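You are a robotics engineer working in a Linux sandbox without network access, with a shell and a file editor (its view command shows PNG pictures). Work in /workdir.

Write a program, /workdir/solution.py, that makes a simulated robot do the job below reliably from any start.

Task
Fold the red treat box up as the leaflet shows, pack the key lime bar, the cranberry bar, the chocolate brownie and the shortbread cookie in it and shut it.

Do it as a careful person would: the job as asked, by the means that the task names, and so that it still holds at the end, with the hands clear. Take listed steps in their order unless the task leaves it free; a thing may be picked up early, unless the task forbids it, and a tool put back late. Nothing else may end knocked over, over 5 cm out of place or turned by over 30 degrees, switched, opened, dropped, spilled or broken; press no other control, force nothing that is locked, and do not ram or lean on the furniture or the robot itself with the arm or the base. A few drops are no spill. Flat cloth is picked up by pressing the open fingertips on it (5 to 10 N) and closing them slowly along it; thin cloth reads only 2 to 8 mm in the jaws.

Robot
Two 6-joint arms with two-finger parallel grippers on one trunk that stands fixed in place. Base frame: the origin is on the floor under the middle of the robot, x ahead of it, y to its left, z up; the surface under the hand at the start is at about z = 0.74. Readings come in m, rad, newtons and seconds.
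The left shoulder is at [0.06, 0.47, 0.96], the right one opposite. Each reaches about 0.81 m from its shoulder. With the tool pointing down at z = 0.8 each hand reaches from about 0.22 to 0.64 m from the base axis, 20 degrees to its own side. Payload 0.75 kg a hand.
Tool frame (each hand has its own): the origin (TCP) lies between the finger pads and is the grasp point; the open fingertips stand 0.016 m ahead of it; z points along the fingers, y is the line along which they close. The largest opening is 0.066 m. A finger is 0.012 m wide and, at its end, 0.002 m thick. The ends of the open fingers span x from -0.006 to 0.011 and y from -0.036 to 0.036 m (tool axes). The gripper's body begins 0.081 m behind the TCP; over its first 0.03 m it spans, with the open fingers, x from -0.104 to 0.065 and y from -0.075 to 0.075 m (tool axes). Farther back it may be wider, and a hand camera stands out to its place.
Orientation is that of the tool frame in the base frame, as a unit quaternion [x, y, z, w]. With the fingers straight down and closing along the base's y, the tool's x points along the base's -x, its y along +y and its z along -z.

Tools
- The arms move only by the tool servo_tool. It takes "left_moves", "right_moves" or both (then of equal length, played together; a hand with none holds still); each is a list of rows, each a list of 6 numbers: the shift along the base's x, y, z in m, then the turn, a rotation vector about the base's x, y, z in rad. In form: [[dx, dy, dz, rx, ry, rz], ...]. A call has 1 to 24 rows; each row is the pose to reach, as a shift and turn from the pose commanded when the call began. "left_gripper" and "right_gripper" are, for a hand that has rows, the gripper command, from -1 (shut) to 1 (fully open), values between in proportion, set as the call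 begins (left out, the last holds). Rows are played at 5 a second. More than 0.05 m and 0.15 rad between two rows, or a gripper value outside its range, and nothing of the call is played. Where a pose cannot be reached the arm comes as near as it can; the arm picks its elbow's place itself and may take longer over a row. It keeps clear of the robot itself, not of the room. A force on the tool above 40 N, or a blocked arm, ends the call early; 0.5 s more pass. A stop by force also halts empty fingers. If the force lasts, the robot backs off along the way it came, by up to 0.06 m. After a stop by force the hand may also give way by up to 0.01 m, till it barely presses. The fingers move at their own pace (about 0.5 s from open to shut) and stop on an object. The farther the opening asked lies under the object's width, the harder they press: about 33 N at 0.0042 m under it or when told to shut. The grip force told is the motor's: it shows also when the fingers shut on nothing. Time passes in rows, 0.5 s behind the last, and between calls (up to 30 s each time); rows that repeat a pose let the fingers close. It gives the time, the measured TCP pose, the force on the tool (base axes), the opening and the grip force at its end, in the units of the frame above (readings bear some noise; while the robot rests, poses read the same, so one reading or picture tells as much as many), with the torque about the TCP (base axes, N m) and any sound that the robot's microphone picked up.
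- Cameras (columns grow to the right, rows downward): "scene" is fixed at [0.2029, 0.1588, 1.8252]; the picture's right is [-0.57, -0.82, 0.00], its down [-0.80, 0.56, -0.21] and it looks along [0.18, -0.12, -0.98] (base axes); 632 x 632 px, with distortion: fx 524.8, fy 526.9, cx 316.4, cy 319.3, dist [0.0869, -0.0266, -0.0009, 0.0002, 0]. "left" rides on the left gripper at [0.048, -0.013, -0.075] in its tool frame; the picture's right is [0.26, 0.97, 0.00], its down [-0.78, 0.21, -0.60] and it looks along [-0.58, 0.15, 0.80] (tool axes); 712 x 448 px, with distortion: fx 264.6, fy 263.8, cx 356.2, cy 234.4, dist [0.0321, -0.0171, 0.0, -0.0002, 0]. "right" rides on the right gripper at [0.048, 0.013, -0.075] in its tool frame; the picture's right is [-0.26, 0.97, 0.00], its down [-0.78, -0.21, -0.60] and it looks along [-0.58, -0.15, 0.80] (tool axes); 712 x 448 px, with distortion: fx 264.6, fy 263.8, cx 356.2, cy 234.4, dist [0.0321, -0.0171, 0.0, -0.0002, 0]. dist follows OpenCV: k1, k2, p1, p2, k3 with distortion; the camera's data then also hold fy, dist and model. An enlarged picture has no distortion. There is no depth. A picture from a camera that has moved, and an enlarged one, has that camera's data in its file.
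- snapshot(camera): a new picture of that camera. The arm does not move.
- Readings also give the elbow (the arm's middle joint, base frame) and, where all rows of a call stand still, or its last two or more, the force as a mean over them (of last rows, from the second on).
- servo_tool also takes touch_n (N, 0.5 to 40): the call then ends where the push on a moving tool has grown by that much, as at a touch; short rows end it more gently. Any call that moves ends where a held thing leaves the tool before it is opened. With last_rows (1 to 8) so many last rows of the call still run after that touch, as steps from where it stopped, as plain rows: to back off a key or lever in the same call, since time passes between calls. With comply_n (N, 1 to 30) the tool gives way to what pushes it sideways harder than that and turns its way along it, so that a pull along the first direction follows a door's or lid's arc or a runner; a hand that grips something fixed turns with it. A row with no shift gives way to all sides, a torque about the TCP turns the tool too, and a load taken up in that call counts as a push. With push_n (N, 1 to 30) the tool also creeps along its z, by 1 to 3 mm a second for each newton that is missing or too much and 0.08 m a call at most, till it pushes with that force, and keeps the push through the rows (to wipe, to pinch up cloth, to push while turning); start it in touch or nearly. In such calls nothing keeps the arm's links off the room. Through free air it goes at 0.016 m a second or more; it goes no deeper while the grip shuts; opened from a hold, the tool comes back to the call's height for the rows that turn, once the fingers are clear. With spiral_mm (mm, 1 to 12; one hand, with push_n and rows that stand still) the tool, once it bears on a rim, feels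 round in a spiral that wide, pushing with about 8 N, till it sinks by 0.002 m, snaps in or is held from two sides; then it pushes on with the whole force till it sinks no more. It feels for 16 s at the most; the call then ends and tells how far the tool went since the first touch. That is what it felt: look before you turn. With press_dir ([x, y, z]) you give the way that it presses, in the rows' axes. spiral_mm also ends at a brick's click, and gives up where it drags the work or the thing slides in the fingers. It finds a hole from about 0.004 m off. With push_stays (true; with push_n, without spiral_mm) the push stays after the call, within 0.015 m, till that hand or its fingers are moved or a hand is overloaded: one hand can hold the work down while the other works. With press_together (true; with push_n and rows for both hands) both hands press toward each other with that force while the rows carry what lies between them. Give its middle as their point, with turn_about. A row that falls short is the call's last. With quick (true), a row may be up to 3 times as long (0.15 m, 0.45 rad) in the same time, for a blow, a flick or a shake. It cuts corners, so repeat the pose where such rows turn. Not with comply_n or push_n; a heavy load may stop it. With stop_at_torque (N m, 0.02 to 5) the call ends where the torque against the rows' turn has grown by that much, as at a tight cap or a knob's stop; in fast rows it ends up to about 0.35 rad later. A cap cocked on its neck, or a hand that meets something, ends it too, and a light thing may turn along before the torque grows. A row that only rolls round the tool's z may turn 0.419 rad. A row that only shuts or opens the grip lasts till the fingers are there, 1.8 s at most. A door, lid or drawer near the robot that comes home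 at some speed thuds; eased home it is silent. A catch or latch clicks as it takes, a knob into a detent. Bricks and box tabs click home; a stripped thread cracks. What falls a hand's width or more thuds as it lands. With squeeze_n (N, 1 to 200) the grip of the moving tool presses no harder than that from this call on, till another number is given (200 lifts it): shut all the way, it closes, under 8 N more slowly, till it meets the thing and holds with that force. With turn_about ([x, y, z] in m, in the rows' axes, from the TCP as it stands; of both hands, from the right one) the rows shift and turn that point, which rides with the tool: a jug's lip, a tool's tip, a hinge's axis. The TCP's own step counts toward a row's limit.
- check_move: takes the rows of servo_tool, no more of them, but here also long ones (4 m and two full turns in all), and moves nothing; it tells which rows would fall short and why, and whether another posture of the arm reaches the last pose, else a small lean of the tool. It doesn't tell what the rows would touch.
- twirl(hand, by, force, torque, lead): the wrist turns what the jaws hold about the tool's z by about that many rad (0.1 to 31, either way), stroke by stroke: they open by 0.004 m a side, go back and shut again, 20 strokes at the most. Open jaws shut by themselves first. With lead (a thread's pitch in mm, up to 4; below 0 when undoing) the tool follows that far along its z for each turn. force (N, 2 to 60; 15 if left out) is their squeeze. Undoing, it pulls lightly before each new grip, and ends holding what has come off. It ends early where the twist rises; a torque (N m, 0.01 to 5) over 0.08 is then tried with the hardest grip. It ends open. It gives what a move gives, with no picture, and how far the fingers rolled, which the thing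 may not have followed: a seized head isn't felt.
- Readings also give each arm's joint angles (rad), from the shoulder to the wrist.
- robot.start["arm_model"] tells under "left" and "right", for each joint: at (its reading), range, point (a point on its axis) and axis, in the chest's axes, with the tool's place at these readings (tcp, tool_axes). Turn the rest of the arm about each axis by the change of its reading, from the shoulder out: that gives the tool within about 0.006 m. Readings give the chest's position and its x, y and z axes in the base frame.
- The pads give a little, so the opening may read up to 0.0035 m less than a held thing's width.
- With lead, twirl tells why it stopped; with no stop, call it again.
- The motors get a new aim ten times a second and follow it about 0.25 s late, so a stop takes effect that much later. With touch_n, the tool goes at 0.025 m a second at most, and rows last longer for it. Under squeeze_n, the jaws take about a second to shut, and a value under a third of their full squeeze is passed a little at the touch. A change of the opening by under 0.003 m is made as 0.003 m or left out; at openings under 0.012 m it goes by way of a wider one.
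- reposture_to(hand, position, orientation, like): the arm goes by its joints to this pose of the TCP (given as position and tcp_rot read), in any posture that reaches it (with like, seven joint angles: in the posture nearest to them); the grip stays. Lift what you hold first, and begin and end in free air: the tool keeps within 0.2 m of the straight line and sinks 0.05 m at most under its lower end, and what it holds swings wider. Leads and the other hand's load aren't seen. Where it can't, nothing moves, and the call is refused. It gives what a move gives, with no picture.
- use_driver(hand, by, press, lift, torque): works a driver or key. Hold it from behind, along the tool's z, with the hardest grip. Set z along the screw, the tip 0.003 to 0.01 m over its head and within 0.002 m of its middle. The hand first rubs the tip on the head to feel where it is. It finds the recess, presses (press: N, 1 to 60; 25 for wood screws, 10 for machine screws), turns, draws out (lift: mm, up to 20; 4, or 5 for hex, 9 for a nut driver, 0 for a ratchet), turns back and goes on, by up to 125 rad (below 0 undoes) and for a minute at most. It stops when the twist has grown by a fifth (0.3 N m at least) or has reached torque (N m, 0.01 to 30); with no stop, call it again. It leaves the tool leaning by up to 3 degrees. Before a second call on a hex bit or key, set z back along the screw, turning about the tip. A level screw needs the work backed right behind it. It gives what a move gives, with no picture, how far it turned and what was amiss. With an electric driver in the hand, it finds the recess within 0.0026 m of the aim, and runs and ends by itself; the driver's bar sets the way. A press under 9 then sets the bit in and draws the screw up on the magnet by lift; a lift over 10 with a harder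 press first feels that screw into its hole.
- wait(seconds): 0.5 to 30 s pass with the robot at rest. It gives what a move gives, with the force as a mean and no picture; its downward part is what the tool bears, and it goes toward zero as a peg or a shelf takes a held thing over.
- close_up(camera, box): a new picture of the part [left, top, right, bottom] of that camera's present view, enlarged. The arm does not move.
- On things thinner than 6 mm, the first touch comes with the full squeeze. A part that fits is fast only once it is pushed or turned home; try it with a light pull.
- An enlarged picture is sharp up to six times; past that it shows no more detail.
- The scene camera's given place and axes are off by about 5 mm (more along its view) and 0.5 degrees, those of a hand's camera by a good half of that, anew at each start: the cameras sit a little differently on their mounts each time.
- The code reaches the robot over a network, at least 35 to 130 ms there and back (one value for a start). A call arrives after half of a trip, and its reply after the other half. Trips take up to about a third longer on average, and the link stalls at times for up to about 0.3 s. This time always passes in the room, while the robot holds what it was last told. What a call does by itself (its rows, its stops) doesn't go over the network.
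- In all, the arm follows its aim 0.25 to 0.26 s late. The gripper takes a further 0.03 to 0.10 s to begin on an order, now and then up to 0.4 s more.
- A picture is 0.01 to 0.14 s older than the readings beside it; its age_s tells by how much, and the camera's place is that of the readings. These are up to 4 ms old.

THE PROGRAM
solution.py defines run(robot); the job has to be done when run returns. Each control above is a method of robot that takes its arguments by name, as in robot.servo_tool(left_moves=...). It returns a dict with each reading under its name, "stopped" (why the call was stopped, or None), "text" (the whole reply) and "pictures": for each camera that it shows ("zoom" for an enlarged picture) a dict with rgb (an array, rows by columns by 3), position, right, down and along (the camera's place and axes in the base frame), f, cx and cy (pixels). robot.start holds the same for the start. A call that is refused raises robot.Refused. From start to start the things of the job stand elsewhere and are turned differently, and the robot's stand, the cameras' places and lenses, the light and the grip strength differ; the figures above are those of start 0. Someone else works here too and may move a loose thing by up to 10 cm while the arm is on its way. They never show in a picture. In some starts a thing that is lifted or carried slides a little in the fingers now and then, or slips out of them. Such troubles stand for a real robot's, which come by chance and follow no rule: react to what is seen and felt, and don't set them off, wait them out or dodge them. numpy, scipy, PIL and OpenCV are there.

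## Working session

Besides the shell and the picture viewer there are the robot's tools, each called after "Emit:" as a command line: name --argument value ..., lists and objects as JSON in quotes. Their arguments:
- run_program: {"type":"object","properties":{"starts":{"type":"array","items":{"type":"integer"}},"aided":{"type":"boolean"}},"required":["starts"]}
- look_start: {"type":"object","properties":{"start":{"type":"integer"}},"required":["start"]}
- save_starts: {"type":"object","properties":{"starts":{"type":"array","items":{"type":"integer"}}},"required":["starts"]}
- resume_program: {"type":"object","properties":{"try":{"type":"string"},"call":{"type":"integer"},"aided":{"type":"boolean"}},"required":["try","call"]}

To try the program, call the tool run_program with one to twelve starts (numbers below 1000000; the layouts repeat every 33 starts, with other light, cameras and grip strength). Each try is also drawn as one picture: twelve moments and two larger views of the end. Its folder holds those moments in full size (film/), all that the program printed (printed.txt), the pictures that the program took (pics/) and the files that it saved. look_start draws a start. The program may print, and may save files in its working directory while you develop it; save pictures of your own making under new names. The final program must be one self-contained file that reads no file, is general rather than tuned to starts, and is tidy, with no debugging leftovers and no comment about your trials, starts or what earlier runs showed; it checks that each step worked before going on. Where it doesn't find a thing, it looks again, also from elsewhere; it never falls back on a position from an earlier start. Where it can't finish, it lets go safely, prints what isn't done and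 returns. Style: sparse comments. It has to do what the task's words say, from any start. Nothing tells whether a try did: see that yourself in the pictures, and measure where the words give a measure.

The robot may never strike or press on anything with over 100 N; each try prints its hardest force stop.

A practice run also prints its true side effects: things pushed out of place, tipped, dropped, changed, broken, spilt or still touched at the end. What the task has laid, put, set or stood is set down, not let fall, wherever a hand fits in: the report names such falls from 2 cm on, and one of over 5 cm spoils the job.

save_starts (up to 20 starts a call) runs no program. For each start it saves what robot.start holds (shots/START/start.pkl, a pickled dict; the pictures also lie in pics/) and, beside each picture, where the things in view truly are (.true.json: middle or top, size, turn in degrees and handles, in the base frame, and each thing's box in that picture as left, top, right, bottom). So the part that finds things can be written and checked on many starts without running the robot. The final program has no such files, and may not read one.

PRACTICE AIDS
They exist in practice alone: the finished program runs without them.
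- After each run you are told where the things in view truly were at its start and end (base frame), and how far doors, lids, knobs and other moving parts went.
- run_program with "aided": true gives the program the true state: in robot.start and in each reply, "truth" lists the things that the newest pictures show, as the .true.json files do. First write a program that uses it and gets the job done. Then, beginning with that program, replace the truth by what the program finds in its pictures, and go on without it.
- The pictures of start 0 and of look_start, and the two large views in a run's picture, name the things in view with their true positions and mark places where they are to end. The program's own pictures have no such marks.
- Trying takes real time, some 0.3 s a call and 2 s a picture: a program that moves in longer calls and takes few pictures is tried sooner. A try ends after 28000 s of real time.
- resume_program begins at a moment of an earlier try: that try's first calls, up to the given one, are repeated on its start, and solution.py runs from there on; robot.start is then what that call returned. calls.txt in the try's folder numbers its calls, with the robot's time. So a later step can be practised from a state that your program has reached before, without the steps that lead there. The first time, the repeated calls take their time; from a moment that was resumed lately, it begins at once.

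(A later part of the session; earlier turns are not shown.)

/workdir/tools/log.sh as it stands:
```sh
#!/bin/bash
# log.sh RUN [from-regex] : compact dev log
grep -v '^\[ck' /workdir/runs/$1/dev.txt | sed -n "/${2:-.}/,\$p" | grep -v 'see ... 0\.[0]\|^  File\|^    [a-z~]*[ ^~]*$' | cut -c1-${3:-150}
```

```bash
cd /workdir && cat lib/a_core.py
```

```text
"""Folds the red treat box, packs the four treats in it and shuts it."""
from collections import namedtuple
from functools import cached_property
from itertools import product

import cv2
import numpy as np
from scipy.optimize import least_squares
from scipy.spatial.transform import Rotation

UP = np.array([0.0, 0.0, 1.0])
HANDS = ("left", "right")


class Trouble(Exception):
    """A step cannot be done."""


class Slip(Trouble):
    """What the fingers held has left them."""


class Refusal(Trouble):
    """The robot would not make a move."""


def sin(degrees):
    return np.sin(np.radians(degrees))


def cos(degrees):
    return np.cos(np.radians(degrees))


def unit(v):
    v = np.asarray(v, float)
    return v / np.linalg.norm(v)


def cross(a, b):
    return np.array([a[1] * b[2] - a[2] * b[1], a[2] * b[0] - a[0] * b[2], a[0] * b[1] - a[1] * b[0]])


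def rot(v):
    return cv2.Rodrigues(np.asarray(v, float))[0]


def rotvec(R):
    w = np.array([R[2, 1] - R[1, 2], R[0, 2] - R[2, 0], R[1, 0] - R[0, 1]]) / 2
    sine, cosine = np.linalg.norm(w), (np.trace(R) - 1) / 2
    if cosine < -0.9:
        return Rotation.from_matrix(R).as_rotvec()
    return w * (np.arctan2(sine, cosine) / sine if sine > 1e-9 else 1.0)


def orthonormal(M):
    U, _, V = np.linalg.svd(M)
    return U @ V


def frame(z, y):
    """Tool axes with the fingers along z, closing as nearly along y as can be."""
    z = unit(z)
    y = unit(np.asarray(y, float) - z * np.dot(y, z))
    return np.column_stack([cross(y, z), y, z])


# ---------------------------------------------------------------- arms

TIP = np.array([0.004, 0.0, 0.0165])
JOINTS = [0, 1, 3, 4, 5, 6]
# Joint servos: stiffness, sag under the arm's weight, and the dead band of their friction.
STIFFNESS = np.array([120.0, 265.0, 227.0, 40.0, 120.0, 10.4])
SAG = np.array([[0, 3.46, -2.65, -0.9, -2.3, 0], [0, 2.2, 4.22, 6.2, 13.4, 0]]) / 1000
BAND = np.array([[5.8, 3.35, 10.7, 5.2, 3.3, 7.4], [0, 1.48, -0.4, 4.0, -1.5, 0]]) / 1000


class Pose:
    """Place of the fingertips' middle, the tool's axes, and the force to press with."""

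    def __init__(self, p, R, force=(0, 0, 0)):
        self.p, self.R, self.force = np.array(p, float), R, np.array(force, float)

    def shifted(self, by):
        return Pose(self.p + by, self.R, self.force)

    def pressing(self, force):
        return Pose(self.p, self.R, force)

    def toward(self, other, part):
        return Pose(self.p + (other.p - self.p) * part, rot(rotvec(other.R @ self.R.T) * part) @ self.R,
                    self.force + (other.force - self.force) * part)


class Arm:
    """Kinematics of one arm. True angles are the motors' readings plus `offsets`."""

    UPPER, CRANK, FORE, TOOL = 0.30586, 0.19611, 0.3, 0.1997

    def __init__(self, name, start):
        model = start["arm_model"][name]
        self.name = name
        self.range = np.array(model["range"])[JOINTS]
        self.shoulder = np.array(model["point"][1]) + np.round(start["chest position"], 3)
        self.sense = np.sign(model["axis"][0][2])
        self.offsets, self.shift = np.zeros(6), np.zeros(3)
        self.side, self.force = np.zeros(6), np.zeros(3)
        self.update(start)
        self.aim, self.command = self.read, self.measured
        camera, (p, R) = start["pictures"][name], self.chain(self.read)[:2]
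        self.given_mount = (R.T @ (camera["position"] - p),
                            R.T @ orthonormal(np.column_stack([camera[k] for k in ("right", "down", "along")])))
        self.mount_error = np.zeros(6)

    def chain(self, q):
        """TCP place and axes, and each joint's axis and a point on it."""
        waist = rot(UP * self.sense * q[0])
        fore = waist @ rot([0, q[1] + q[2], 0])
        rolled = fore @ rot(UP * self.sense * q[3])
        R = rolled @ rot([0, q[4], 0]) @ rot(UP * self.sense * q[5])
        elbow = self.shoulder + waist @ [np.sin(q[1] + self.CRANK), 0, np.cos(q[1] + self.CRANK)] * self.UPPER
        wrist = elbow + fore[:, 2] * self.FORE
        axes = np.array([UP * self.sense, waist[:, 1], waist[:, 1], fore[:, 2] * self.sense, rolled[:, 1],
                         R[:, 2] * self.sense])
        return wrist + R[:, 2] * self.TOOL, R, axes, np.array([self.shoulder] * 2 + [elbow] + [wrist] * 3)

    def pose(self, read):
        """True pose of the fingertips at these motor angles."""
        p, R = self.chain(read + self.offsets)[:2]
        return Pose(p + self.shift + R @ TIP, R)

    def camera(self, read):
        """True place and axes of the hand's camera at these motor angles."""
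        p, R = self.chain(read + self.offsets)[:2]
        return (p + self.shift + R @ (self.given_mount[0] + self.mount_error[:3]),
                R @ rot(self.mount_error[3:]) @ self.given_mount[1])

    def calibrate(self, sightings):
        """Fits the arm's errors to sightings: motor angles, camera place, axes and their covariance."""
        prior = np.repeat([0.05, 0.015, 0.0035, 0.005], [6, 3, 3, 3])
        noise = np.diag(np.repeat([0.0005, 0.003], 3) ** 2)
        whiten = [np.linalg.inv(np.linalg.cholesky(s[3] + noise)) for s in sightings]

        def misfits(x):
            self.offsets, self.shift, self.mount_error = x[:6], x[6:9], x[9:]
            rows = []
            for (read, p, R, _), W in zip(sightings, whiten):
                place, axes = self.camera(read)
                rows.append(W @ np.r_[place - p, rotvec(axes @ R.T)])
            return np.r_[np.ravel(rows), x / prior]

        x = least_squares(misfits, np.r_[self.offsets, self.shift, self.mount_error], x_scale=prior).x
        x = least_squares(misfits, x, x_scale=prior, loss="cauchy", f_scale=2).x
        return np.linalg.norm(misfits(x)[:-15].reshape(-1, 6), axis=1)

    def solve(self, pose, near=None):
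        """Motor angles for a true pose, next to `near` or with the forearm least twisted; None if out of reach."""
        wrist = pose.p - pose.R @ (TIP + UP * self.TOOL) - self.shift - self.shoulder
        cosine = (wrist @ wrist - self.UPPER ** 2 - self.FORE ** 2) / (2 * self.UPPER * self.FORE)
        if abs(cosine) > 0.995:
            return None
        bend, heading = np.arccos(cosine), np.arctan2(wrist[1], wrist[0])
        upper = np.arctan2(np.hypot(*wrist[:2]), wrist[2]) - np.arctan2(
            self.FORE * np.sin(bend), self.UPPER + self.FORE * cosine)
        M = rot([0, -upper - bend, 0]) @ rot(-UP * heading) @ pose.R
        options = [np.array([heading * self.sense, upper - self.CRANK, bend + self.CRANK,
                             np.arctan2(s * M[1, 2], s * M[0, 2]) * self.sense, s * np.arccos(min(M[2, 2], 1.0)),
                             np.arctan2(s * M[2, 1], -s * M[2, 0]) * self.sense]) - self.offsets for s in (1, -1)]
        options = [q for q in options if np.all(q > self.range[:, 0] + 0.05) and np.all(q < self.range[:, 1] - 0.05)
                   and (near is None or abs(q - near).max() < 0.9)]
        return min(options, key=lambda q: abs(q[3]) + 0.3 * abs(q[5]), default=None)

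    def goal(self):
        return self.pose(self.aim).pressing(self.force)

    def actual(self):
        return self.pose(self.read)

    def weight(self, q):
        """Torque of the arm's own weight on each joint."""
        p, R, axes, points = self.chain(q)
        masses = ((1, (points[1] + points[2]) / 2, 0.8), (2, (points[2] + points[4]) / 2, 0.75),
                  (5, p - R @ [0.01, 0, 0.11], 0.8))
        torque = np.zeros(6)
        for last, centre, mass in masses:
            torque[:last + 1] += (np.cross(axes, centre - points) @ UP)[:last + 1] * -9.81 * mass
        return torque

    def lead(self, q, side, force):
        """The TCP pose to command so that the soft joints come to rest at q, pressing with force."""
        weight = self.weight(q)
        p, R, axes, points = self.chain(q)
        load = np.cross(axes, p + R @ TIP - points) @ force
        aim = q - SAG[0] - SAG[1] * weight + side * (BAND[0] + BAND[1] * abs(weight)) + load / STIFFNESS
        return self.chain(np.clip(aim, self.range[:, 0] + 0.005, self.range[:, 1] - 0.005))[:2]

    def head_for(self, q, force):
        self.side = np.clip(self.side + (q - self.aim) / 0.002, -1, 1)
        self.aim, self.force, self.command = q, force, self.lead(q, self.side, force)
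        return self.command

    def update(self, reply):
        self.opening = reply[self.name + "_gripper_width"]
        self.felt = np.array(reply[self.name + "_force"])
        self.measured = (np.array(reply[self.name + "_position"]),
                         Rotation.from_quat(reply[self.name + "_tcp_rot"]).as_matrix())
        coarse = np.array(reply[self.name + "_joint angles"])[JOINTS]
        # The position reads finer than the angles do.
        p, _, axes, points = self.chain(coarse)
        self.read = coarse + np.linalg.pinv(np.cross(axes, p - points).T, 1e-3) @ (self.measured[0] - p)


class Body:
    """Moves both arms along true poses, making up for sag and friction."""

    def __init__(self, robot):
        self.robot = robot
        self.arms = {hand: Arm(hand, robot.start) for hand in HANDS}
        self.reply, self.clicks = robot.start, 0

    def __getitem__(self, hand):
        return self.arms[hand]

    def take(self, reply):
        self.reply = reply
        self.clicks += str(reply.get("heard")).count("click")
        for arm in self.arms.values():
            arm.update(reply)
        if reply["stopped"]:
            for arm in self.arms.values():
                arm.aim, arm.command, arm.force = arm.read, arm.measured, np.zeros(3)
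            raise (Slip if "left the tool" in reply["stopped"] else Trouble)(reply["stopped"])

    def call(self, control, **arguments):
        try:
            self.take(getattr(self.robot, control)(**arguments))
        except self.robot.Refused as refusal:
            raise Refusal(refusal) from None

    def anchor(self, hand, q):
        """Goes to q by the joints, after which the commanded pose is known exactly."""
        arm = self[hand]
        side = np.where(abs(q - arm.read) > 0.02, np.sign(q - arm.read), arm.side)
        p, R = arm.lead(q, side, np.zeros(3))
        self.call("reposture_to", hand=hand, position=p.tolist(), like=np.insert(q, 2, 0).tolist(),
                  orientation=Rotation.from_matrix(R).as_quat().tolist())
        arm.aim, arm.command, arm.side, arm.force = q, (p, R), side, np.zeros(3)

    def travel(self, hand, q):
        """Goes to q through free air, by way of higher postures where the straight way dips or is refused."""
        arm = self[hand]
        for rise in (0, 0.1, 0.2, 0.3, 0.45):
            higher = np.eye(6)[1] * -rise
            way = [arm.read, arm.read + higher, q + higher, q] if rise else [arm.read, q]
            heights = [arm.pose(a + (b - a) * part).p[2] for a, b in zip(way, way[1:]) for part in np.linspace(0, 1, 9)]
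            if min(heights) > min(heights[0], heights[-1]) - 0.008:
                try:
                    for goal in way[1:]:
                        self.anchor(hand, goal)
                    return
                except Refusal:
                    pass
        raise Trouble(f"the {hand} arm finds no way")

    def trace(self, hand, legs, start=None):
        """Rows (angles, force) for straight legs, each a Pose or (Pose, metres a row)."""
        arm = self[hand]
        q, force = (arm.aim, arm.force) if start is None else start
        here, rows = arm.pose(q).pressing(force), []
        for leg in legs:
            to, step = leg if isinstance(leg, tuple) else (leg, 0.035)
            count = max(1, int(np.ceil(max(np.linalg.norm(to.p - here.p) / step,
                                           np.linalg.norm(rotvec(to.R @ here.R.T)) / min(0.12, step * 15),
                                           np.linalg.norm(to.force - here.force) / 6) - 0.01)))
            for i in range(1, count + 1):
                pose = here.toward(to, i / count)
                q = arm.solve(pose, q)
                if q is None:
                    raise Trouble(f"the {hand} hand cannot reach {np.round(pose.p, 3)}")
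                rows.append((q, pose.force))
            here = to
        return rows

    def open(self, hand, opening):
        if abs(self[hand].opening - opening) > 0.002:
            self.play({}, {hand: opening}, squeeze_n=200)

    def grip(self, hand, opening, force, rows=5):
        self.play({hand: [(self[hand].aim, self[hand].force)] * rows}, {hand: opening}, slips=True, squeeze_n=force)

    def move(self, grip=None, **legs):
        self.play({hand: self.trace(hand, way) for hand, way in legs.items()}, grip)

    def play(self, rows, grip=None, slips=False, **options):
        """Plays rows of one or both arms; the shorter list waits at its end."""
        rows = dict(rows)
        for hand in grip or {}:
            options[hand + "_gripper"] = float(np.clip(grip[hand] / 0.033 - 1, -1, 1))
            rows.setdefault(hand, [(self[hand].aim, self[hand].force)])
        commands, origins = [], {hand: self[hand].command for hand in rows}
        for i in range(max(len(way) for way in rows.values())):
            ends = {hand: (self[hand].command, self[hand].head_for(*way[min(i, len(way) - 1)]))
                    for hand, way in rows.items()}
            count = 1 + int(max(max(np.linalg.norm(b[0] - a[0]) / 0.049, np.linalg.norm(rotvec(b[1] @ a[1].T)) / 0.145)
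                                for a, b in ends.values()))
            commands += [{hand: (a[0] + (b[0] - a[0]) * part, rot(rotvec(b[1] @ a[1].T) * part) @ a[1])
                          for hand, (a, b) in ends.items()} for part in np.arange(1, count + 1) / count]
        for first in range(0, len(commands), 24):
            batch = commands[first:first + 24]
            moves = {hand + "_moves": [np.r_[row[hand][0] - p, rotvec(row[hand][1] @ R.T)].tolist() for row in batch]
                     for hand, (p, R) in origins.items()}
            origins = batch[-1]
            try:
                self.call("servo_tool", **moves, **options)
            except Slip:
                if not slips:
                    raise
                break
            options = {}

    def wait(self, seconds):
        self.call("wait", seconds=seconds)

    def look(self, camera, box=None):
        if box is None:
            return self.robot.snapshot(camera=camera)["pictures"][camera]
        return self.robot.close_up(camera=camera, box=[int(v) for v in box])["pictures"]["zoom"]
```

```bash
cd /workdir && cat lib/c_bench.py lib/f_job.py
```

```text
# ---------------------------------------------------------------- looking and basic moves

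PLACE = Box([0.415, 0.085, TABLE], rot(UP * np.pi))
OTHER = {"left": "right", "right": "left"}
INWARD = {"left": 1, "right": -1}
MAP_X, MAP_Y = np.arange(0.2, 0.9, 0.005), np.arange(-0.6, 0.7, 0.005)


def leaning(arm, p, tilt, aside=0, roll=0):
    """Tool axes at p, tilted away from the shoulder and to the left, then rolled (degrees)."""
    out = unit((p - arm.shoulder) * [1, 1, 0])
    left = cross(UP, out)
    z = unit(out * np.tan(np.radians(tilt)) + left * np.tan(np.radians(aside)) - UP)
    return rot(-z * np.radians(roll)) @ frame(z, left)


def touching(p, axes, force=(0, 0, 0)):
    """The pose at which the lower corner of slanted fingertips is as high as p."""
    return Pose(p + UP * 0.0045 * abs(axes[2, 0]), axes, force)


class Bench:
    """Both arms, their cameras, and what is known of the box and the treats."""

    def __init__(self, robot):
        self.body = Body(robot)
        self.box, self.treats, self.views = PLACE, {}, []
        self.table = np.zeros((len(MAP_X), len(MAP_Y)), np.uint8)

    def view(self, camera, part=None):
        """A new picture, with a hand's camera where it truly is."""
        view = View(self.body.look(camera, part))
        if camera in HANDS:
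            arm = self.body[camera]
            view.p, view.R = arm.camera(arm.read)
        return view

    def chart(self, view):
        """Adds to the map of where the table is open from above."""
        colours, seen = top_view(view, TABLE, MAP_X, MAP_Y)
        wood = seen & (shares(colours, wood_colour(view))["wood"] > 0.5)
        self.table |= cv2.morphologyEx(wood.astype(np.uint8), cv2.MORPH_OPEN, np.ones((5, 5)))
        things = [corners[:, :2] for corners in self.box.slabs()] + [treat.outline(0.012) for treat in self.treats.values()]
        self.table |= painted(self.table.shape, [(xy - [MAP_X[0], MAP_Y[0]])[:, ::-1] / 0.005 for xy in things]) > 0

    def margins(self, points):
        """How far within the open table these places are; negative beyond it."""
        table = cv2.morphologyEx(self.table, cv2.MORPH_CLOSE, np.ones((7, 7)))
        depth = cv2.distanceTransform(table, cv2.DIST_L2, 3) - cv2.distanceTransform(1 - table, cv2.DIST_L2, 3)
        cells = np.clip(np.round((points[..., :2] - [MAP_X[0], MAP_Y[0]]) / 0.005), 0, np.array(table.shape) - 1).astype(int)
        return depth[cells[..., 0], cells[..., 1]] * 0.005

    def rest(self, *hands):
        """Parks the hands beyond the box's ends, from where their cameras see all of it between the open fingers."""
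        for hand in hands:
            arm = self.body[hand]
            q = arm.solve(Pose(PLACE.at(0, 315 * -INWARD[hand] + 130 * (hand == "right"), 210),
                               frame(-UP, PLACE.way(-INWARD[hand], 0))))
            if abs(q - arm.read).max() > 0.04:
                self.body.travel(hand, q)
            self.body.open(hand, 0.066)

    def stand_back(self):
        """Lets go of the box and brings both hands to rest."""
        for hand in HANDS:
            arm = self.body[hand]
            for _ in range(3):
                try:
                    if arm.actual().p[2] < TABLE + 0.06:
                        if 0.004 < arm.opening < 0.03:
                            self.body.open(hand, 0.04)
                        self.lift(hand)
                    self.rest(hand)
                    break
                except Trouble as trouble:
                    print(f"the {hand} hand is held up: {trouble}")

    def attempt(self, what, action, done, tries=4):
        """Repeats an action till it is seen to have worked."""
        for count in range(tries):
            try:
                action(count)
            except Trouble as trouble:
                print(f"{what}: {trouble}")
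            self.stand_back()
            if done():
                return
        raise Trouble(f"could not {what}")

    def survey(self):
        """Finds the flat box with the scene camera, before and after the arms have moved."""
        views = []
        for _ in range(2):
            whole = self.view("scene")
            corners = whole.project([[x, y, TABLE] for x in (0.2, 0.68) for y in (-0.32, 0.42)])
            part = np.clip([corners.min(0), corners.max(0)], 0, np.array(whole.rgb.shape[1::-1]) - 1).ravel()
            views += [whole, self.view("scene", part)]
            self.rest(*HANDS[::-1])
        self.box, share = find_box(views[::2], PLACE, range(-90, 90, 3))
        if share < 0.3:
            self.box, share = find_box([self.view(hand) for hand in HANDS], PLACE, range(-90, 90, 3))
            if share < 0.3:
                raise Trouble("the flat box was not found")
        self.box = fit_box(views[1::2], self.box, reaches=(16, 10, 6, 4, 3, 3))[0]
        for view in views[::2]:
            self.chart(view)

    def calibrate(self, hand):
        """Finds the arm's errors from pictures of the flat box. Tells whether they agree."""
        arm, sightings, misfits, turn = self.body[hand], [], np.zeros(0), INWARD[hand]
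        postures = [arm.aim]
        for along, height, tilt, aside, roll in (
                (60, 0.2, 0, 0, 0), (60, 0.12, 25, 20, -40), (20, 0.16, 15, -25, -85), (40, 0.1, 35, 0, -15),
                (0, 0.13, 20, 25, 45), (30, 0.17, 10, 0, 90), (60, 0.1, 0, -20, 30), (0, 0.2, 30, 0, 140),
                (-30, 0.09, 30, 0, 0)):
            target = self.box.at(0, 40 - turn * along)
            for extra in range(0, 30, 5):
                R = leaning(arm, target, tilt + extra, turn * aside, turn * roll)
                sight = R @ unit([-0.2, 0, 1])
                q = arm.solve(Pose(np.minimum(target + sight * height / sight[2], [0.46, 1, 2]), R))
                if q is not None and abs(q[4]) > 0.25:
                    postures.insert(-1, q)
                    break
        self.body.open(hand, 0.066)
        for q in postures:
            self.body.travel(hand, q)
            view = self.view(hand)
            information, count = fit_view(view, self.box, (36, 28, 20, 12, 6, 4, 3, 3)[min(len(sightings), 2):])
            if count > 60:
                sightings.append((arm.read, view.p, view.R, np.linalg.inv(information)))
                misfits = arm.calibrate(sightings)
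        return (misfits < 4).sum() >= 7

    def locate(self):
        """Finds the box anew in both hands' pictures."""
        self.views = [self.view(hand) for hand in HANDS]
        self.refit()
        if mismatch(self.views, self.box) > 0.06:
            self.box = find_box(self.views, self.box, range(-48, 49, 4))[0]
            self.refit()

    def refit(self):
        """Fits the box's place to the last pictures, and the angles of those creases that they show well."""
        bent = [name for name in NAMES if self.box.angles[name]]
        box, spread, _ = fit_box(self.views, self.box, bent, bend=8, reaches=(12, 8, 5, 3, 3))
        shown = {name: box.angles[name] for name, doubt in zip(bent, spread[3:]) if doubt < 1 and "side" in name}
        self.box = Box(box.p, box.R, self.box.angles | shown)

    def stands(self, name, angle, slack, low=0):
        """Whether the last pictures show this crease within slack of the angle, or past it."""
        self.box.angles[name] = angle
        seen = gauge(self.views, self.box, name, low, angle + 15)
        if seen < angle - slack:
            self.box.angles[name] = seen
        self.refit()
        return seen >= angle - slack

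    def tool(self, lean_x, lean_y, camera):
        """Tool axes with the fingers slanted along the box's x and y (degrees), the hand camera on that side."""
        fingers = self.box.way(*np.tan(np.radians([lean_x, lean_y])), -1)
        return frame(fingers, cross(fingers, self.box.way(*camera)))

    def approach(self, hand, pose, opening, height=0.05):
        """Brings the hand over the pose, with its fingers this far apart."""
        q = self.body[hand].solve(pose.shifted(UP * height))
        if q is None:
            raise Trouble(f"the {hand} hand cannot reach {np.round(pose.p, 3)}")
        self.body.open(hand, opening)
        self.body.travel(hand, q)

    def press(self, force, **poses):
        self.body.move(**{hand: [pose.shifted(UP * 0.008), (pose, 0.004), pose.pressing(-UP * force)]
                          for hand, pose in poses.items()})

    def lift(self, *hands, height=0.07):
        """Eases off where the hands are, and raises them."""
        spots = {hand: Pose(self.body[hand].actual().p, self.body[hand].goal().R) for hand in hands}
        self.body.move(**{hand: [here, (here.shifted(UP * 0.008), 0.004), here.shifted(UP * height)]
                          for hand, here in spots.items()})


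# ---------------------------------------------------------------- the job

class Job(Folding, Packing):
    """The steps of the job, each repeated till it is seen or felt to have worked."""

    def get_ready(self):
        for _ in range(3):
            self.survey()
            if all(self.calibrate(hand) for hand in HANDS):
                break
        else:
            raise Trouble("the arms could not be calibrated")
        # From here on, places are reckoned from the arms rather than from the scene camera.
        common = (self.body["left"].shift + self.body["right"].shift) * [0.5, 0.5, 0]
        for arm in self.body.arms.values():
            arm.shift = arm.shift - common
        self.box.p -= common
        self.stand_back()
        self.locate()
        self.search(list(TREATS))
        self.make_room()

    def make_room(self):
        """Moves the treats out of the way, and the box to where both hands can work on it."""
        def in_the_way(name):
            room = self.room()
            return name not in self.treats or any(depth_in(room, point) > 0 for point in self.treats[name].outline())

        def placed(shift, turn):
            return np.linalg.norm(self.box.p - PLACE.p) < shift and abs(self.box.yaw - PLACE.yaw) < turn

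        for name in TREATS:
            if in_the_way(name) and not self.inside(name):
                self.attempt(f"move the {name} aside", lambda _: self.park(name, self.room()),
                             lambda: not in_the_way(name), 5)
        if not placed(0.012, 0.05):
            self.attempt("slide the box into place", lambda _: self.drag_box(),
                         lambda: self.locate() or placed(0.015, 0.07))

    def step(self, what, action, done, tries=4):
        """A step on the box, which is brought back first if it has been shifted far."""
        def act(count):
            if count or np.linalg.norm(self.box.p - PLACE.p) > 0.025 or abs(self.box.yaw - PLACE.yaw) > 0.12:
                self.make_room()
            action(count)

        self.attempt(what, act, lambda: self.locate() or done(), tries)

    def prise_up(self, name, hand, along, axes, span, tilt, width=None):
        def action(count):
            held = self.prise(hand, Crease(self.box, name, along, width), self.tool(*axes), span, tilt, (15, 17, 13)[count % 3])
            self.box.angles[name] = PRISED * held

        self.box.angles[name] = 0
        self.step(f"prise up the {name}", action, lambda: self.box.angles[name], 5)

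    def fold_flaps(self, *names):
        def prise(name, flap):
            self.prise_up(name, flap.hand, flap.prise_at, (*flap.prise_lean, flap.camera), flap.span, 24)

        def fold(name, flap):
            if self.box.angles[name] < PRISED:
                prise(name, flap)
            self.pin(OTHER[flap.hand], flap.pin_at)
            self.overfold(flap.hand, Crease(self.box, name, flap.fold_at), self.tool(*flap.fold_lean, flap.camera), flap.over)
            self.box.angles |= {name: flap.stays} | {ear: -20 for ear in NAMES if PANELS[ear][0] == name}

        for name in names:
            prise(name, FLAPS[name])
        for name in names:
            self.step(f"fold the {name} up", lambda _: fold(name, FLAPS[name]),
                      lambda: self.stands(name, FLAPS[name].stays, 20))

    def fold_sides(self):
        self.fold_flaps("far side", "near side")

    def ear_angle(self, name):
        """An ear that is folded in shows only by its cut edges."""
        angle, clarity = gauge_ear(self.views, self.box, name)
        self.box.angles[name] = angle if clarity > 0.9 else gauge(self.views, self.box.folded({name: 0}), name, -60, 30) or 1
        return self.box.angles[name]

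    def fold_ears(self):
        for hand, end, pin_at, over, least in (("left", -1, 50, 138, 66), ("right", 1, -108, 158, 85)):
            ears = {f"{SIDES[side]} {'front' if end < 0 else 'back'} ear": side for side in (-1, 1)}

            def action(count):
                self.pin(OTHER[hand], pin_at)
                for name, side in ears.items():
                    if self.box.angles[name] < least:
                        self.fold_ear(hand, side, end, self.box.angles[name], over + count * 2)
                        self.box.angles[name] = over * 0.6

            for name in ears:
                self.ear_angle(name)
            self.step("fold the ears in", action, lambda: min([self.ear_angle(name) for name in ears]) >= least)

    def fold_front(self):
        def stand_up(count):
            if count or not self.box.angles["inner"]:
                self.prise_up("inner", "left", 0, (8, 0, (1, 0)), 0.048, 30, 0.0449)
            self.pin("right", 62, 42)
            self.raise_front()
            self.box.angles |= {"front": 45, "top": 44, "inner": 26}

        def lock(_):
            self.pin("right", 62, 42)
            self.roll_front()
            self.seat_tabs()
            if self.body.clicks:
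                self.box.angles |= {name: 90 for name in NAMES if "front" in name} | {"top": 82, "inner": 98}

        self.step("stand the front wall up", stand_up, lambda: self.stands("front", 45, 22))
        self.body.clicks = 0
        self.step("lock the front wall's tabs", lock, lambda: self.body.clicks and self.stands("front", 90, 15))

    def fold_lid(self):
        self.fold_flaps("far wing", "near wing")
        self.fold_flaps("flap")

    def fold_back(self):
        def action(_):
            self.pin_front(18)
            if self.box.angles["back"] < 20:
                self.lift_lid()
                self.box.angles["back"] = 28
            self.raise_back()
            self.box.angles["back"] = 48

        self.step("stand the back wall up", action, lambda: self.stands("back", 48, 9))

    def pack(self):
        for name in TREATS:
            self.attempt(f"pack the {name}", lambda _: self.stow(name), lambda: self.locate() or self.inside(name), 7)

    def shut(self):
        def action(_):
            self.swing_lid()
            self.tuck_flap()
            self.box.angles |= {"back": 90, "lid": 90, "flap": 90}

        self.step("shut the lid", action, lambda: self.stands("lid", 90, 7))


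def run(robot):
    job = Job(robot)
    steps = [("make ready", job.get_ready), ("fold the sides", job.fold_sides), ("fold the ears", job.fold_ears),
             ("fold the front wall", job.fold_front), ("fold the lid's wings and flap", job.fold_lid),
             ("fold the back wall", job.fold_back), ("pack the treats", job.pack), ("shut the box", job.shut)]
    for i, (_, step) in enumerate(steps):
        try:
            step()
        except Trouble as trouble:
            job.stand_back()
            print(f"Stopped: {trouble}. Not done: {', '.join(what for what, _ in steps[i:])}.")
            return
    print("The box is folded, packed and shut.")
```

```bash
cd /workdir && cat lib/dev.py; cat exp/full.py; cat exp/e33.py; tools/log.sh 055_start6 'STAND THE FRONT' | head -80
```

```text
# ---- dev only
import pickle, sys, os, time, traceback
np.set_printoptions(precision=4, suppress=True, linewidth=200)
LOG = []; VIEWS = []; J = []
TRUE = {'near side':'right side','far side':'left side','near front ear':'right front ear','far front ear':'left front ear','near back ear':'right back ear','far back ear':'left back ear','front':'front wall','top':'wall top','inner':'inner wall','back':'back wall','lid':'lid','flap':'lid flap','near wing':'right lid wing','far wing':'left lid wing'}
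def sh(n): return ''.join(w[0] for w in n.split()) if ' ' in n else n
def out(*a):
    with open('dev.txt', 'a') as f: _print(*a, file=f)
_print = print
def print(*a): _print(*a); out('   !!', *a)
class Spy:
    def __init__(s, robot):
        s.robot = robot; s.start = robot.start; s.Refused = robot.Refused; s.n = 0; s.off = np.zeros(3); s.dyaw = 0; s.truth = {}; s.clock = robot.start.get('clock', 0); s.note(robot.start)
    def note(s, r):
        s.clock = r.get('clock', s.clock)
        for t in r.get('truth') or []: s.truth[t['name']] = dict(t, n=s.n)
    def __getattr__(s, name):
        def call(**kw):
            try: r = getattr(s.robot, name)(**kw)
            except s.Refused as e: out('   refused', name, str(e)[:150]); raise
            s.n += 1; s.note(r)
            if r.get('heard') or r.get('stopped'): out(f'   c{s.n} t{s.clock:.0f}', r.get('heard') or '', r.get('stopped') or '')
            LOG.append((name, kw, {k: v for k, v in r.items() if k != 'pictures'})); return r
        return call
def save(): pickle.dump(LOG, open('log.pkl', 'wb')); pickle.dump(VIEWS, open('views.pkl', 'wb'))
def pack_(v):
    if isinstance(v, Box): return ('Box', v.p, v.R, dict(v.angles))
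    if isinstance(v, Treat): return ('Treat', v.name, v.p, v.yaw)
    return v
def checkpoint(j, name):
    spy = j.body.robot
    pickle.dump(dict(box=pack_(j.box), treats=[pack_(t) for t in j.treats.values()], arms={h: a.__dict__ for h, a in j.body.arms.items()}, n=spy.n, off=spy.off, dyaw=spy.dyaw, clicks=j.body.clicks, table=j.table, extra={k: v for k, v in j.__dict__.items() if k not in ('body', 'box', 'treats', 'views', 'table')}), open(f'ck_{name}.pkl', 'wb')); out(f'[ck {name}: call {spy.n}]')
def restore(robot, run, name):
    d = pickle.load(open(f'/workdir/runs/{run}/ck_{name}.pkl', 'rb')); spy = Spy(robot); spy.n, spy.off, spy.dyaw = d['n'], d['off'], d['dyaw']
    j = Job.__new__(Job); j.__dict__.update(d.get('extra', {})); j.box = Box(*d['box'][1:]); j.treats = {t[1]: Treat(*t[1:]) for t in d['treats']}; j.views = []; j.table = d['table']
    j.body = b = Body.__new__(Body); b.robot = spy; b.arms = {}; b.reply = robot.start; b.clicks = d['clicks']
    for h, v in d['arms'].items(): a = b.arms[h] = Arm.__new__(Arm); a.__dict__.update(v)
    J[:] = [j]; j.views = [j.view(h) for h in HANDS]; return j
def ang(j, n, age=2):
    spy = j.body.robot; t = spy.truth.get('red treat box ' + TRUE[n]); return t['now'] if t and t['n'] > spy.n - age else np.nan
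def tr(j, age=2):
    spy = j.body.robot; o = ' '.join(f"{sh(n)}={ang(j,n,age):.0f}" for n in TRUE if abs(ang(j,n,age)) > 1.5); t = spy.truth.get('red treat box')
    if t and t['n'] > spy.n - age:
        e = j.box.local(np.array(t['centre']) + spy.off); o += f" err({e[0]:.0f},{e[1]:.0f},{(t['yaw'] + spy.dyaw - np.degrees(j.box.yaw) + 180) % 360 - 180:.1f})" + (f" tilt{t['tilt']}" if t['tilt'] else '')
    return o
def loc(j, h, f=0): a = j.body[h].actual(); return j.box.local(a.p + f*a.R[:,1]*j.body[h].opening/2).round(0)
def zm(j, x=0, y=0, size=0.33, z=0):
    sc = J[1] if len(J) > 1 else J.append(View(j.body.look('scene'))) or J[1]
    P = j.box.at(x, y, z); c = sc.project(P); w = sc.picture['f'] * size / 2 / np.linalg.norm(P - sc.p)
    return j.view('scene', np.clip([c[0]-w, c[1]-w, c[0]+w, c[1]+w], 0, 631))
def say(j, tag, h, look=True):
    a = j.body[h]
    if look: zm(j, 0, 40, 0.45, 30)
    out('    ', tag, f'w{a.opening*1000:.1f}', loc(j,h), 'e', ((a.actual().p-a.goal().p)@j.box.R*1000).round(0), 'F', (a.felt@j.box.R).round(0), tr(j, 1))
def hook_(cls, name, after):
    f = getattr(cls, name)
    def g(s, *a, **k):
        r = f(s, *a, **k)
        try: after(s, r, *a, **k)
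        except RuntimeError: raise
        except Exception as e: out('hook error', name, repr(e))
        return r
    setattr(cls, name, g)
def stamp(j): return f'c{j.body.robot.n} t{j.body.robot.clock:.0f}'
def _view(j, v, camera, part=None):
    spy = j.body.robot; VIEWS.append(dict(n=spy.n, camera=camera, p=v.p.copy(), R=v.R.copy(), lens={k: x for k, x in v.picture.items() if k != 'rgb'}, box=pack_(j.box), who=sys._getframe(2).f_code.co_name, truth={k: t for k, t in spy.truth.items() if t['n'] >= spy.n}, off=spy.off))
def _locate(j, r):
    spy = j.body.robot; t = spy.truth.get('red treat box')
    if t and not spy.off.any(): spy.off = j.box.p - t['centre']; spy.dyaw = np.degrees(j.box.yaw) - t['yaw']; out('  offset', spy.off)
    d = PLACE.local(j.box.p); out('  ', stamp(j), f'box({d[0]:.0f},{d[1]:.0f},{np.degrees(j.box.yaw)-180:.1f}) mm{mismatch(j.views, j.box):.3f} [{j.box.angles["near side"]:.0f},{j.box.angles["far side"]:.0f}]', tr(j))
    if t and t['n'] > spy.n - 2 and np.linalg.norm((np.array(t['centre']) + spy.off - j.box.p)[:2]) > 0.02: raise RuntimeError('box mislocated')
hook_(Bench, 'view', _view); hook_(Bench, 'locate', _locate)
hook_(Bench, 'survey', lambda j, r: out(stamp(j), 'survey', j.box.p, np.degrees(j.box.yaw).round(1)))
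hook_(Bench, 'calibrate', lambda j, r, h: out(stamp(j), 'calibrate', h, r, CAL[0].round(1), np.degrees(j.body[h].offsets).round(1), (j.body[h].shift * 1000).round(0)))
CAL = [np.zeros(0)]; hook_(Arm, 'calibrate', lambda a, r, s: CAL.__setitem__(0, r))
_gauge = gauge
def gauge(views, box, name, low, high):
    r = _gauge(views, box, name, low, high); out('    gauge', sh(name), r); return r
_seam = gauge_ear
def gauge_ear(views, box, name):
    r = _seam(views, box, name); out('    seam', sh(name), r[0], f'{r[1]:.2f}'); return r
_find = find_treat
def find_treat(view, name, box, *a, **k):
    t, s = _find(view, name, box, *a, **k); spy = J[0].body.robot; T = spy.truth.get(name); per = 90 if 'brow' in name else 180
    e = f" err{((t.p - T['centre'] - spy.off)[:2] * 1000).round(0)} {0 if t.round else (np.degrees(t.yaw) - T['yaw'] + per/2) % per - per/2:.0f}" if T and T['n'] >= spy.n else ''
    if s > 0.1 or e or a: out(f'    c{spy.n} see', name[:3], f'{s:.2f}', t.p[:2].round(3), e)
    return t, s
hook_(Folding, 'prise', lambda j, r, h, c, *a: out('    prise', c.name, r, ' '.join(f"{l[2][h + '_gripper_width'] * 1000:.0f}/{l[2][h + '_grip_force']:.0f}/{l[2][h + '_force'][2]:.0f}" for l in LOG[-9:-2] if l[0] in ('servo_tool', 'wait'))))
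hook_(Packing, 'plan', lambda j, r, h, t, goal, *a: out('    plan', h, t.name[:3], t.p[:2].round(3), '->', goal[:2].round(3), r and (r[0], round(np.degrees(r[1])))))
hook_(Body, 'grip', lambda b, r, h, o, f, *a: f < 8 and out(f'    c{b.robot.n} grip w{b[h].opening*1000:.1f} g{b.reply[h + "_grip_force"]}'))
_attempt = Bench.attempt; NCK = [0]
def attempt(j, what, *a, **k):
    checkpoint(j, str(j.body.robot.n)); out(stamp(j), what.upper()); _attempt(j, what, *a, **k)
Bench.attempt = attempt
_stand = Bench.stand_back
STAGES = ('get_ready', 'fold_sides', 'fold_ears', 'fold_front', 'fold_lid', 'fold_back', 'pack', 'shut')
def stages(j, first='get_ready', last='shut'):
    try:
        for s in STAGES[STAGES.index(first):STAGES.index(last) + 1]:
            if s != first: checkpoint(j, s)
            getattr(j, s)()
        _print('DONE', last, stamp(j))
    except Trouble as e: print('STOPPED', s, e); j.stand_back()
    except Exception: out(traceback.format_exc()); _print(traceback.format_exc()[-100:])
    finally: save()
def fresh(robot):
    j = Job(Spy(robot)); J[:] = [j]; return j
def peek(j, h, tag, *names):
    a = j.body[h]; j.view(h); g = j.body.reply[h + '_grip_force']
    if any(np.isnan(ang(j, n, 1)) for n in names): zm(j, 0, 40, 0.45, 30)
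    t = j.body.robot.truth.get('red treat box'); e = j.box.local(np.array(t['centre']) + j.body.robot.off)
    out('  ', tag, f'w{a.opening*1000:.1f} g{g}', loc(j,h,-1), loc(j,h,1), 'e', ((a.actual().p-a.goal().p)@j.box.R*1000).round(0), 'F', (a.felt@j.box.R).round(0), ' '.join(f'{sh(n)}={ang(j,n,2):.1f}' for n in names), f"box({e[0]:.0f},{e[1]:.0f},{(t['yaw'] + j.body.robot.dyaw - np.degrees(j.box.yaw) + 180) % 360 - 180:.1f})")
def run(robot): stages(fresh(robot))
def prise_x(self, hand, crease, axes, span, tilt, weight, squeeze, pull):
    arm = self.body[hand]
    def astride(inner, degrees, opening, force=(0, 0, 0)):
        turn = crease.turn(degrees)
        return Pose(inner + turn @ crease.out * opening / 2, turn @ axes, force)
    pinned = crease.at(crease.width - span, -0.0005); start = astride(pinned, -2.5, span + 0.007)
    self.approach(hand, start, span + 0.007); self.press(weight - 1, **{hand: start}); peek(self, hand, 'pressed', crease.name)
    self.body.grip(hand, span - 0.014, squeeze, 4); peek(self, hand, 'gripped', crease.name)
    opening = arm.opening; inner = arm.actual().p - crease.out * opening / 2; inner[2] = TABLE + 0.002
    force = -crease.out * pull - UP * weight
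    for a in (0, 2, 4, 6, 9, 12, 16, 20, tilt):
        self.body.move(**{hand: [(astride(inner, a, opening - 0.002, force), 0.006)]}); peek(self, hand, f'tilt{a}', crease.name)
        if arm.opening < span - 0.0135: break
    self.body.open(hand, span + 0.007); self.lift(hand); self.stand_back(); self.locate()
    return a == tilt
def ear_x(self, hand, side, end, now, angle):
    axes, opening = self.tool(min(side * (10 + 5 * end), 0), -end * 40, (0, end)), 0.044
    outward = axes[:, 1] * np.sign(axes[:, 1] @ self.box.way(side, 0)); names = (f"{SIDES[side]} {'front' if end < 0 else 'back'} ear", SIDES[side] + ' side')
    def pose(degrees, push=0):
        onward = self.box.way(-side * cos(degrees), -end * sin(degrees))
        spot = self.box.at(side * (87 - 42 * sin(degrees)), end * (78 + 42 * cos(degrees)), 14)
        tip = spot - onward * (bulge(axes, outward, onward, 0.031) + CARD / 2)
        return Pose(tip - outward * opening / 2, axes, onward * push)
    start = pose(now - 12).shifted(outward * 0.008); self.approach(hand, start, opening, 0.07)
    self.body.move(**{hand: [start.shifted(UP * 0.015), (start, 0.008)]}); peek(self, hand, 'start', *names)
    for a in (-5, 5, 15, 25, 35, 50, 70, 90, 110, 130, 145, angle):
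        if a > angle: continue
        self.body.move(**{hand: [(pose(a, 1.5), 0.009)]}); peek(self, hand, f'a{a}', *names)
        if ang(self, names[0]) < a - 25: break
    self.body.wait(4)
    self.body.move(**{hand: [(pose(x), 0.012) for x in np.linspace(a, min(55, a - 30), 8)[1:]]}); self.lift(hand); peek(self, hand, 'after', *names)
def run(robot):
    try:
        if robot.start['clock'] < 200:
            j = restore(robot, '052_start6', '88')
            for sq, pull in ((12, 3), (16, 3), (16, 7)):
                out('try', sq, pull)
                if prise_x(j, 'left', Crease(j.box, 'far side', -42), j.tool(0, 15, (0, -1)), 0.059, 24, 22, sq, pull): break
            prise_x(j, 'left', Crease(j.box, 'near side', -10), j.tool(0, 8, (0, -1)), 0.059, 24, 22, 12, 3)
        else:
            j = restore(robot, '052_start0', '206'); j.box.angles |= {'near front ear': -10, 'far front ear': -14}
            for hand, end, at, over in (('right', 1, -108, 158), ('left', -1, 50, 138)):
                j.pin(OTHER[hand], at)
                for side in (-1, 1): ear_x(j, hand, side, end, -18, over)
                j.stand_back(); j.locate()
    except Exception: out(traceback.format_exc()); _print(traceback.format_exc()[-100:])
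    finally: save()
c230 t426 STAND THE FRONT WALL UP
c230 t426 PRISE UP THE INNER
    prise inner True 47/10/23 47/10/23 47/11/28 47/14/27 42/11/30 42/14/29 37/14/12
   c246 t461 box(5,-3,5.1) mm0.027 [82,89] fs=85 nfe=80 ffe=81 inner=12 err(-2,1,-0.3)
   c263 t496 box(4,-4,5.1) mm0.029 [88,88] fs=84 nfe=82 ffe=82 front=49 top=11 inner=59 err(-2,1,-0.3)
    gauge front 57
c263 t496 LOCK THE FRONT WALL'S TABS
   c269 t511  stopped in row 3 (left hand): the held thing left the tool; the commanded pose is now the measured one
   c271 t513  stopped in row 1 (left hand): the held thing left the tool; the commanded pose is now the measured one
   c300 t563 box(-6,-2,3.9) mm0.071 [92,91] fs=88 nfe=86 ffe=86 front=52 top=34 inner=72 err(-2,0,-0.1)
c300 t563 SLIDE THE BOX INTO PLACE
   c313 t582 box(-1,-4,3.5) mm0.061 [93,94] fs=90 nfe=86 ffe=87 front=44 top=34 inner=72 err(-2,1,0.3)
   c350 t646 box(-3,-5,3.3) mm0.047 [92,94] fs=90 nfe=81 ffe=81 front=16 top=29 inner=61 err(-2,0,0.5)
c350 t646 SLIDE THE BOX INTO PLACE
   c363 t665 box(-3,-0,2.2) mm0.049 [92,94] fs=90 nfe=80 ffe=81 front=16 top=29 inner=65 err(-1,0,-0.4)
   c400 t730 box(-5,-3,2.2) mm0.047 [91,94] fs=90 nfe=81 ffe=81 front=15 top=29 inner=62 err(-1,1,-0.4)
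   c437 t796 box(-5,-4,2.2) mm0.048 [91,94] fs=90 nfe=81 ffe=81 front=15 top=29 inner=63 err(-2,0,-0.4)
   !! STOPPED fold_front could not lock the front wall's tabs
```

```bash
cd /workdir && ls old/lib_v1 exp; grep -n "def raise_front" -A75 old/lib_v1/c_cal.py | head -150; grep -n "inner" old/lib_v1/d0.py | head -20
```

```text
exp:
e1.py
e10.py
e11.py
e12.py
e13.py
e14.py
e15.py
e16.py
e17.py
e18.py
e19.py
e2.py
e20.py
e21.py
e22.py
e23.py
e24.py
e25.py
e26.py
e27.py
e28.py
e29.py
e3.py
e30.py
e31.py
e32.py
e33.py
e4.py
e5.py
e6.py
e7.py
e8.py
e9.py
full.py
none.py

old/lib_v1:
a_core.py
b_see.py
b_treat.py
c_cal.py
d0.py
dev.py
k0.py
233:    def raise_front(self):
234-        """Stands the front wall up against the ears, and creases its top strip down over them."""
235-        def pushing(front, top, inner, down, push):
236-            spot, into = self.on_inner_wall(front, top, inner, down)
237-            return self.astride_front(spot, -1, 30, force=into * push), 0.008
238-
239-        pose = self.hook("left", Crease(self.box, "front", 0, 0.0998), self.tool(0, 30, (1, 0)), gap=5)
240-        self.body.move(left=[(pose(a, np.interp(a, [0, 20, 90], [0, 2.5, 3]), np.interp(a, [20, 50], [2, 0]),
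241-                                   np.interp(a, [10, 40], [0.009, 0.014])), 0.012) for a in np.linspace(9, 90, 17)])
242-        SHOW(self, 'up')
243-        self.body.move(left=[pushing(91, top, 3, down, push) for top, down, push in ((15, 26, 6), (35, 20, 9), (55, 18, 10))])
244-        SHOW(self, 'top55')
245-        self.body.move(left=[pushing(91, top, inner, 19, 11) for top, inner in ((75, 4), (95, 6), (97, 18))])
246-        SHOW(self, 'top97')
247-        self.body.wait(5)
248-        SHOW(self, 'dwelt')
249-        self.body.move(left=[pushing(front, top, 5, 24, 0) for front, top in ((88, 80), (75, 65), (55, 52), (45, 45))])
250-        self.lift("left", height=0.04)
251-        SHOW(self, 'free')
252-
253-    def roll_front(self):
254-        """One finger rolls the inner wall down over the ears while the other backs the front wall, till they pinch."""
255-        def pushing(front, top, inner, down, push):
256-            spot, into = self.on_inner_wall(front, top, inner, down)
257-            return self.astride_front(spot, 1, 5, force=into * push), 0.008
258-
259-        start = pushing(42, 50, 5, 28, 0)[0]
260-        self.approach("left", start, 0.066, 0.04)
261-        self.body.move(left=[start, *[pushing(*step) for step in (
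262-            (65, 62, 5, 30, 2), (85, 70, 8, 32, 4), (91, 90, 10, 34, 6), (91, 94, 25, 37, 6), (91, 94, 38, 39, 6))]])
263-        SHOW(self, 'rolled')
264-        for inner in (38, 50, 62):
265-            spot, into = self.on_inner_wall(90, 94, inner, 39)
266-            opening = spot[0] + 83
267-            rows = self.body.trace("left", [(self.astride_front(spot, 1, 5, opening, (0, into[1] * 5)), 0.006)])
268-            self.body.play({"left": rows}, {"left": opening / 1000}, slips=True)
269-            SHOW(self, f'pinch {inner} {opening:.1f}')
270-        rows = self.body.trace("left", [(self.astride_front((-83, 13), -1, 5, 9), 0.002)])
271-        self.body.play({"left": rows}, {"left": 0}, slips=True, squeeze_n=200)
272-        SHOW(self, 'shut')
273-        self.body.wait(2)
274-        SHOW(self, 'shut')
275-
276-    def seat_tabs(self):
277-        """Rocks the pinching hand, so that its inner finger draws the inner wall down till the tabs click."""
278-        for lean in (0, -5, -10, -14):
279-            rows = self.body.trace("left", [(self.astride_front((-83, 13), -1, lean, 9, (0, -4)), 0.002)])
280-            self.body.play({"left": rows}, slips=True)
281-            SHOW(self, f'lean {lean}')
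282-
283-    def behind_lid(self, back, lid, out, push=0, forward=0, lean=52):
284-        """The pose of the right fingertips on the lid's outside, this far (mm) from its crease."""
285-        both = back + lid
286-        spot = self.box.at(0, 81.5 + 48 * cos(back) + out * cos(both) + 2 * sin(both),
287-                           1.5 + 48 * sin(back) + out * sin(both) - 2 * cos(both))
288-        into, axes = self.box.way(0, -sin(both), cos(both)), self.tool(0, -lean, (0, 1))
289-        return Pose(spot - into * 0.0045 * abs(axes[:, 0] @ into), axes, into * push + self.box.way(0, -forward))
290-
291-    def lift_lid(self):
292-        """Takes the lid by a wing and lifts it, so that the back wall's crease sets."""
293-        def pose(degrees, pull=0):
294-            spot = self.box.at(76, 81.5 + 135 * cos(degrees) - 22 * sin(degrees), 135 * sin(degrees) + 22 * cos(degrees))
295-            return Pose(spot, self.tool(-5, np.interp(degrees, [0, 60], [-18, -2]), (0, -1)),
296-                        self.box.way(0, -sin(degrees), cos(degrees)) * pull)
297-
298-        self.approach("right", pose(0), 0.03, 0.06)
299-        self.body.move(right=[(pose(0), 0.012)])
300-        self.body.grip("right", 0, 10)
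301-        SHOW2(self, 'gripped')
302-        self.body.move(right=[(pose(a, 2), 0.012) for a in np.linspace(5, 58, 11)])
303-        self.body.wait(3)
304-        SHOW2(self, 'lifted')
305-        self.body.move(right=[(pose(a), 0.015) for a in np.linspace(52, 32, 5)])
306-        self.body.open("right", 0.03)
307-        self.lift("right", height=0.09)
308-        SHOW2(self, 'let go')
```

```bash
cd /workdir && for s in 3 13 15; do echo == $s; tools/log.sh 055_start$s 'STAND THE FRONT' 170 | head -8; done; echo; cat runs/040_start18/printed.txt | cut -c1-220 | head -60
```

```text
== 3
c210 t360 STAND THE FRONT WALL UP
c210 t360 PRISE UP THE INNER
    prise inner True 47/11/21 47/11/20 47/11/27 47/15/28 44/13/31 44/13/31 38/12/9
   c226 t394 box(-5,-3,3.5) mm0.016 [81,86] fs=82 nfe=82 ffe=79 inner=10 err(2,0,0.2)
   c243 t428 box(-7,-4,3.2) mm0.022 [86,87] fs=83 nfe=82 ffe=81 front=50 top=6 inner=60 err(4,0,0.4)
    gauge front 48
c243 t428 LOCK THE FRONT WALL'S TABS
   c274 t485  stopped (left hand): the held thing left the tool; the commanded pose is now the measured one
== 13
c212 t378 STAND THE FRONT WALL UP
c212 t378 PRISE UP THE INNER
    prise inner True 48/10/24 48/10/24 48/10/28 48/12/29 43/15/29 43/14/27 38/12/10
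   c228 t411 box(-23,-3,4.2) mm0.023 [82,88] ns=79 nfe=82 ffe=80 inner=9 err(-1,-1,-0.2)
   c245 t446 box(-23,-5,4.4) mm0.030 [88,86] fs=84 nfe=82 ffe=82 front=48 top=14 inner=58 err(-1,0,0.6)
    gauge front 57
c245 t446 LOCK THE FRONT WALL'S TABS
   c251 t459  stopped in row 2 (right hand): the force on the tool passed its limit at 40 N (the readings are from after the stop); the commanded pose is now the measured
== 15
c225 t382 STAND THE FRONT WALL UP
c225 t382 PRISE UP THE INNER
    prise inner True 46/10/27 46/10/24 46/10/28 46/13/29 44/12/30 44/12/28 41/14/13
   c241 t416 box(-9,0,2.8) mm0.018 [81,83] fs=80 nfe=82 ffe=80 inner=9 err(0,0,0.3)
   c258 t449 box(-10,-1,2.9) mm0.022 [87,86] fs=83 nfe=82 ffe=81 front=49 top=9 inner=60 err(-0,-0,0.2)
    gauge front 51
c258 t449 LOCK THE FRONT WALL'S TABS
   c289 t506  stopped (left hand): the held thing left the tool; the commanded pose is now the measured one

prise t312 w45.9 [   2.9 -176.7   23.9] e [0. 0. 1.] F [ 1. -5. 24.] 25.2 0.047
True
SEEN [] 401 | true near side=86 far side=88 near front ear=81 far front ear=82 top=-1 inner=7 box [-0. -0.  1.] 0.2 tilt 0
[ck prised: call 142]
hooked t329 w65.9 [  -0.8 -179.2   -0.3] e [-1. -3. -1.] F [ 7. -7.  4.] 0.1
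up w65.9 g1 [ -1.7 -53.6 105.2] e [-2.  1.  1.] F [ 6. -6.  2.] [79.6, 8.2, 17.9, 84.1, 87.9] tab -77.2 102.4
top55 w65.1 g0 [  2.4 -23.7  81.5] e [2. 8. 1.] F [ 3. -3.  7.] [88.3, 42.3, 28.4, 84.1, 90.3] tab -32.8 70.9
top97 w64.3 g0 [  2.8 -26.   54.5] e [ 3.  1. -4.] F [-5. 10.  7.] [83.6, 79.2, 45.6, 89.5, 89.1] tab -37.3 26.7
dwelt w64.5 g0 [  3.3 -27.   53.1] e [ 3.  0. -6.] F [-5.  8.  6.] [84.0, 77.7, 50.4, 89.6, 89.2] tab -38.6 24.2
free w65.9 g0 [ -1.3 -87.6 124.7] e [-2. -1.  1.] F [ 1.  0. -5.] [44.9, 43.5, 26.2, 89.5, 86.3] tab -95.4 86.2
[ck raised: call 159]
rolled w65.9 g0 [  2.1 -83.3  16.4] e [ 2. -6. -5.] F [-0.  2.  5.] [89.9, 94.8, 45.8, 89.8, 89.6] tab -43.6 10.3
pinch 38 38.6 w39.2 g0 [  1.5 -65.5  20.6] e [ 2. -2. -2.] F [ 7. -6.  4.] [87.1, 89.1, 44.1, 90.0, 89.4] tab -39.8 17.2
pinch 50 32.8 w33.2 g0 [  0.7 -68.1  15.5] e [ 1. -2. -2.] F [-0.  2.  5.] [88.2, 95.6, 47.9, 90.0, 89.5] tab -45.9 9.7
pinch 62 26.0 w25.1 g2 [  0.3 -71.4  13.1] e [ 0. -1. -0.] F [-1.  1.  8.] [89.3, 97.3, 57.6, 90.0, 89.6] tab -54.0 4.0
shut w15.9 g31 [  0.5 -75.6  14.9] e [0. 3. 2.] F [-6.  7. -5.] [88.7, 79.2, 88.5, 89.9, 89.5] tab -64.4 3.0
shut w15.4 g28 [  0.6 -75.9  15.1] e [1. 3. 2.] F [-6.  5. -4.] [88.8, 77.5, 91.3, 89.9, 89.5] tab -65.4 3.0
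[ck pinched: call 172]
lean 0 w8.4 g21 [  0.6 -79.4  14. ] e [ 1. -1.  1.] F [ 7. -6.  7.] [89.9, 71.3, 108.9, 89.9, 89.6] tab -75.2 2.8
lean -5 w8.9 g23 [  0.6 -79.6  13.6] e [ 1. -1.  1.] F [ 9. -9. 10.] [90.5, 77.1, 103.3, 90.0, 90.0] tab -75.2 2.0
lean -10 w10.5 g28 [  0.4 -80.5  13.4] e [ 0. -2.  1.] F [ 9. -9.  8.] [90.5, 80.2, 100.3, 90.0, 90.0] tab -75.2 1.7 heard: click, click
lean -14 w12.7 g33 [  0.  -81.3  12.8] e [ 0. -3.  1.] F [ 10. -11.   9.] [90.6, 81.4, 99.1, 90.0, 90.0] tab -75.2 1.5
near side=90 far side=90 near front ear=90 far front ear=90 front=90 top=81 inner=98 box [-2. -2.  0.] 0.2 tilt 0
[ck rolled: call 187]
```

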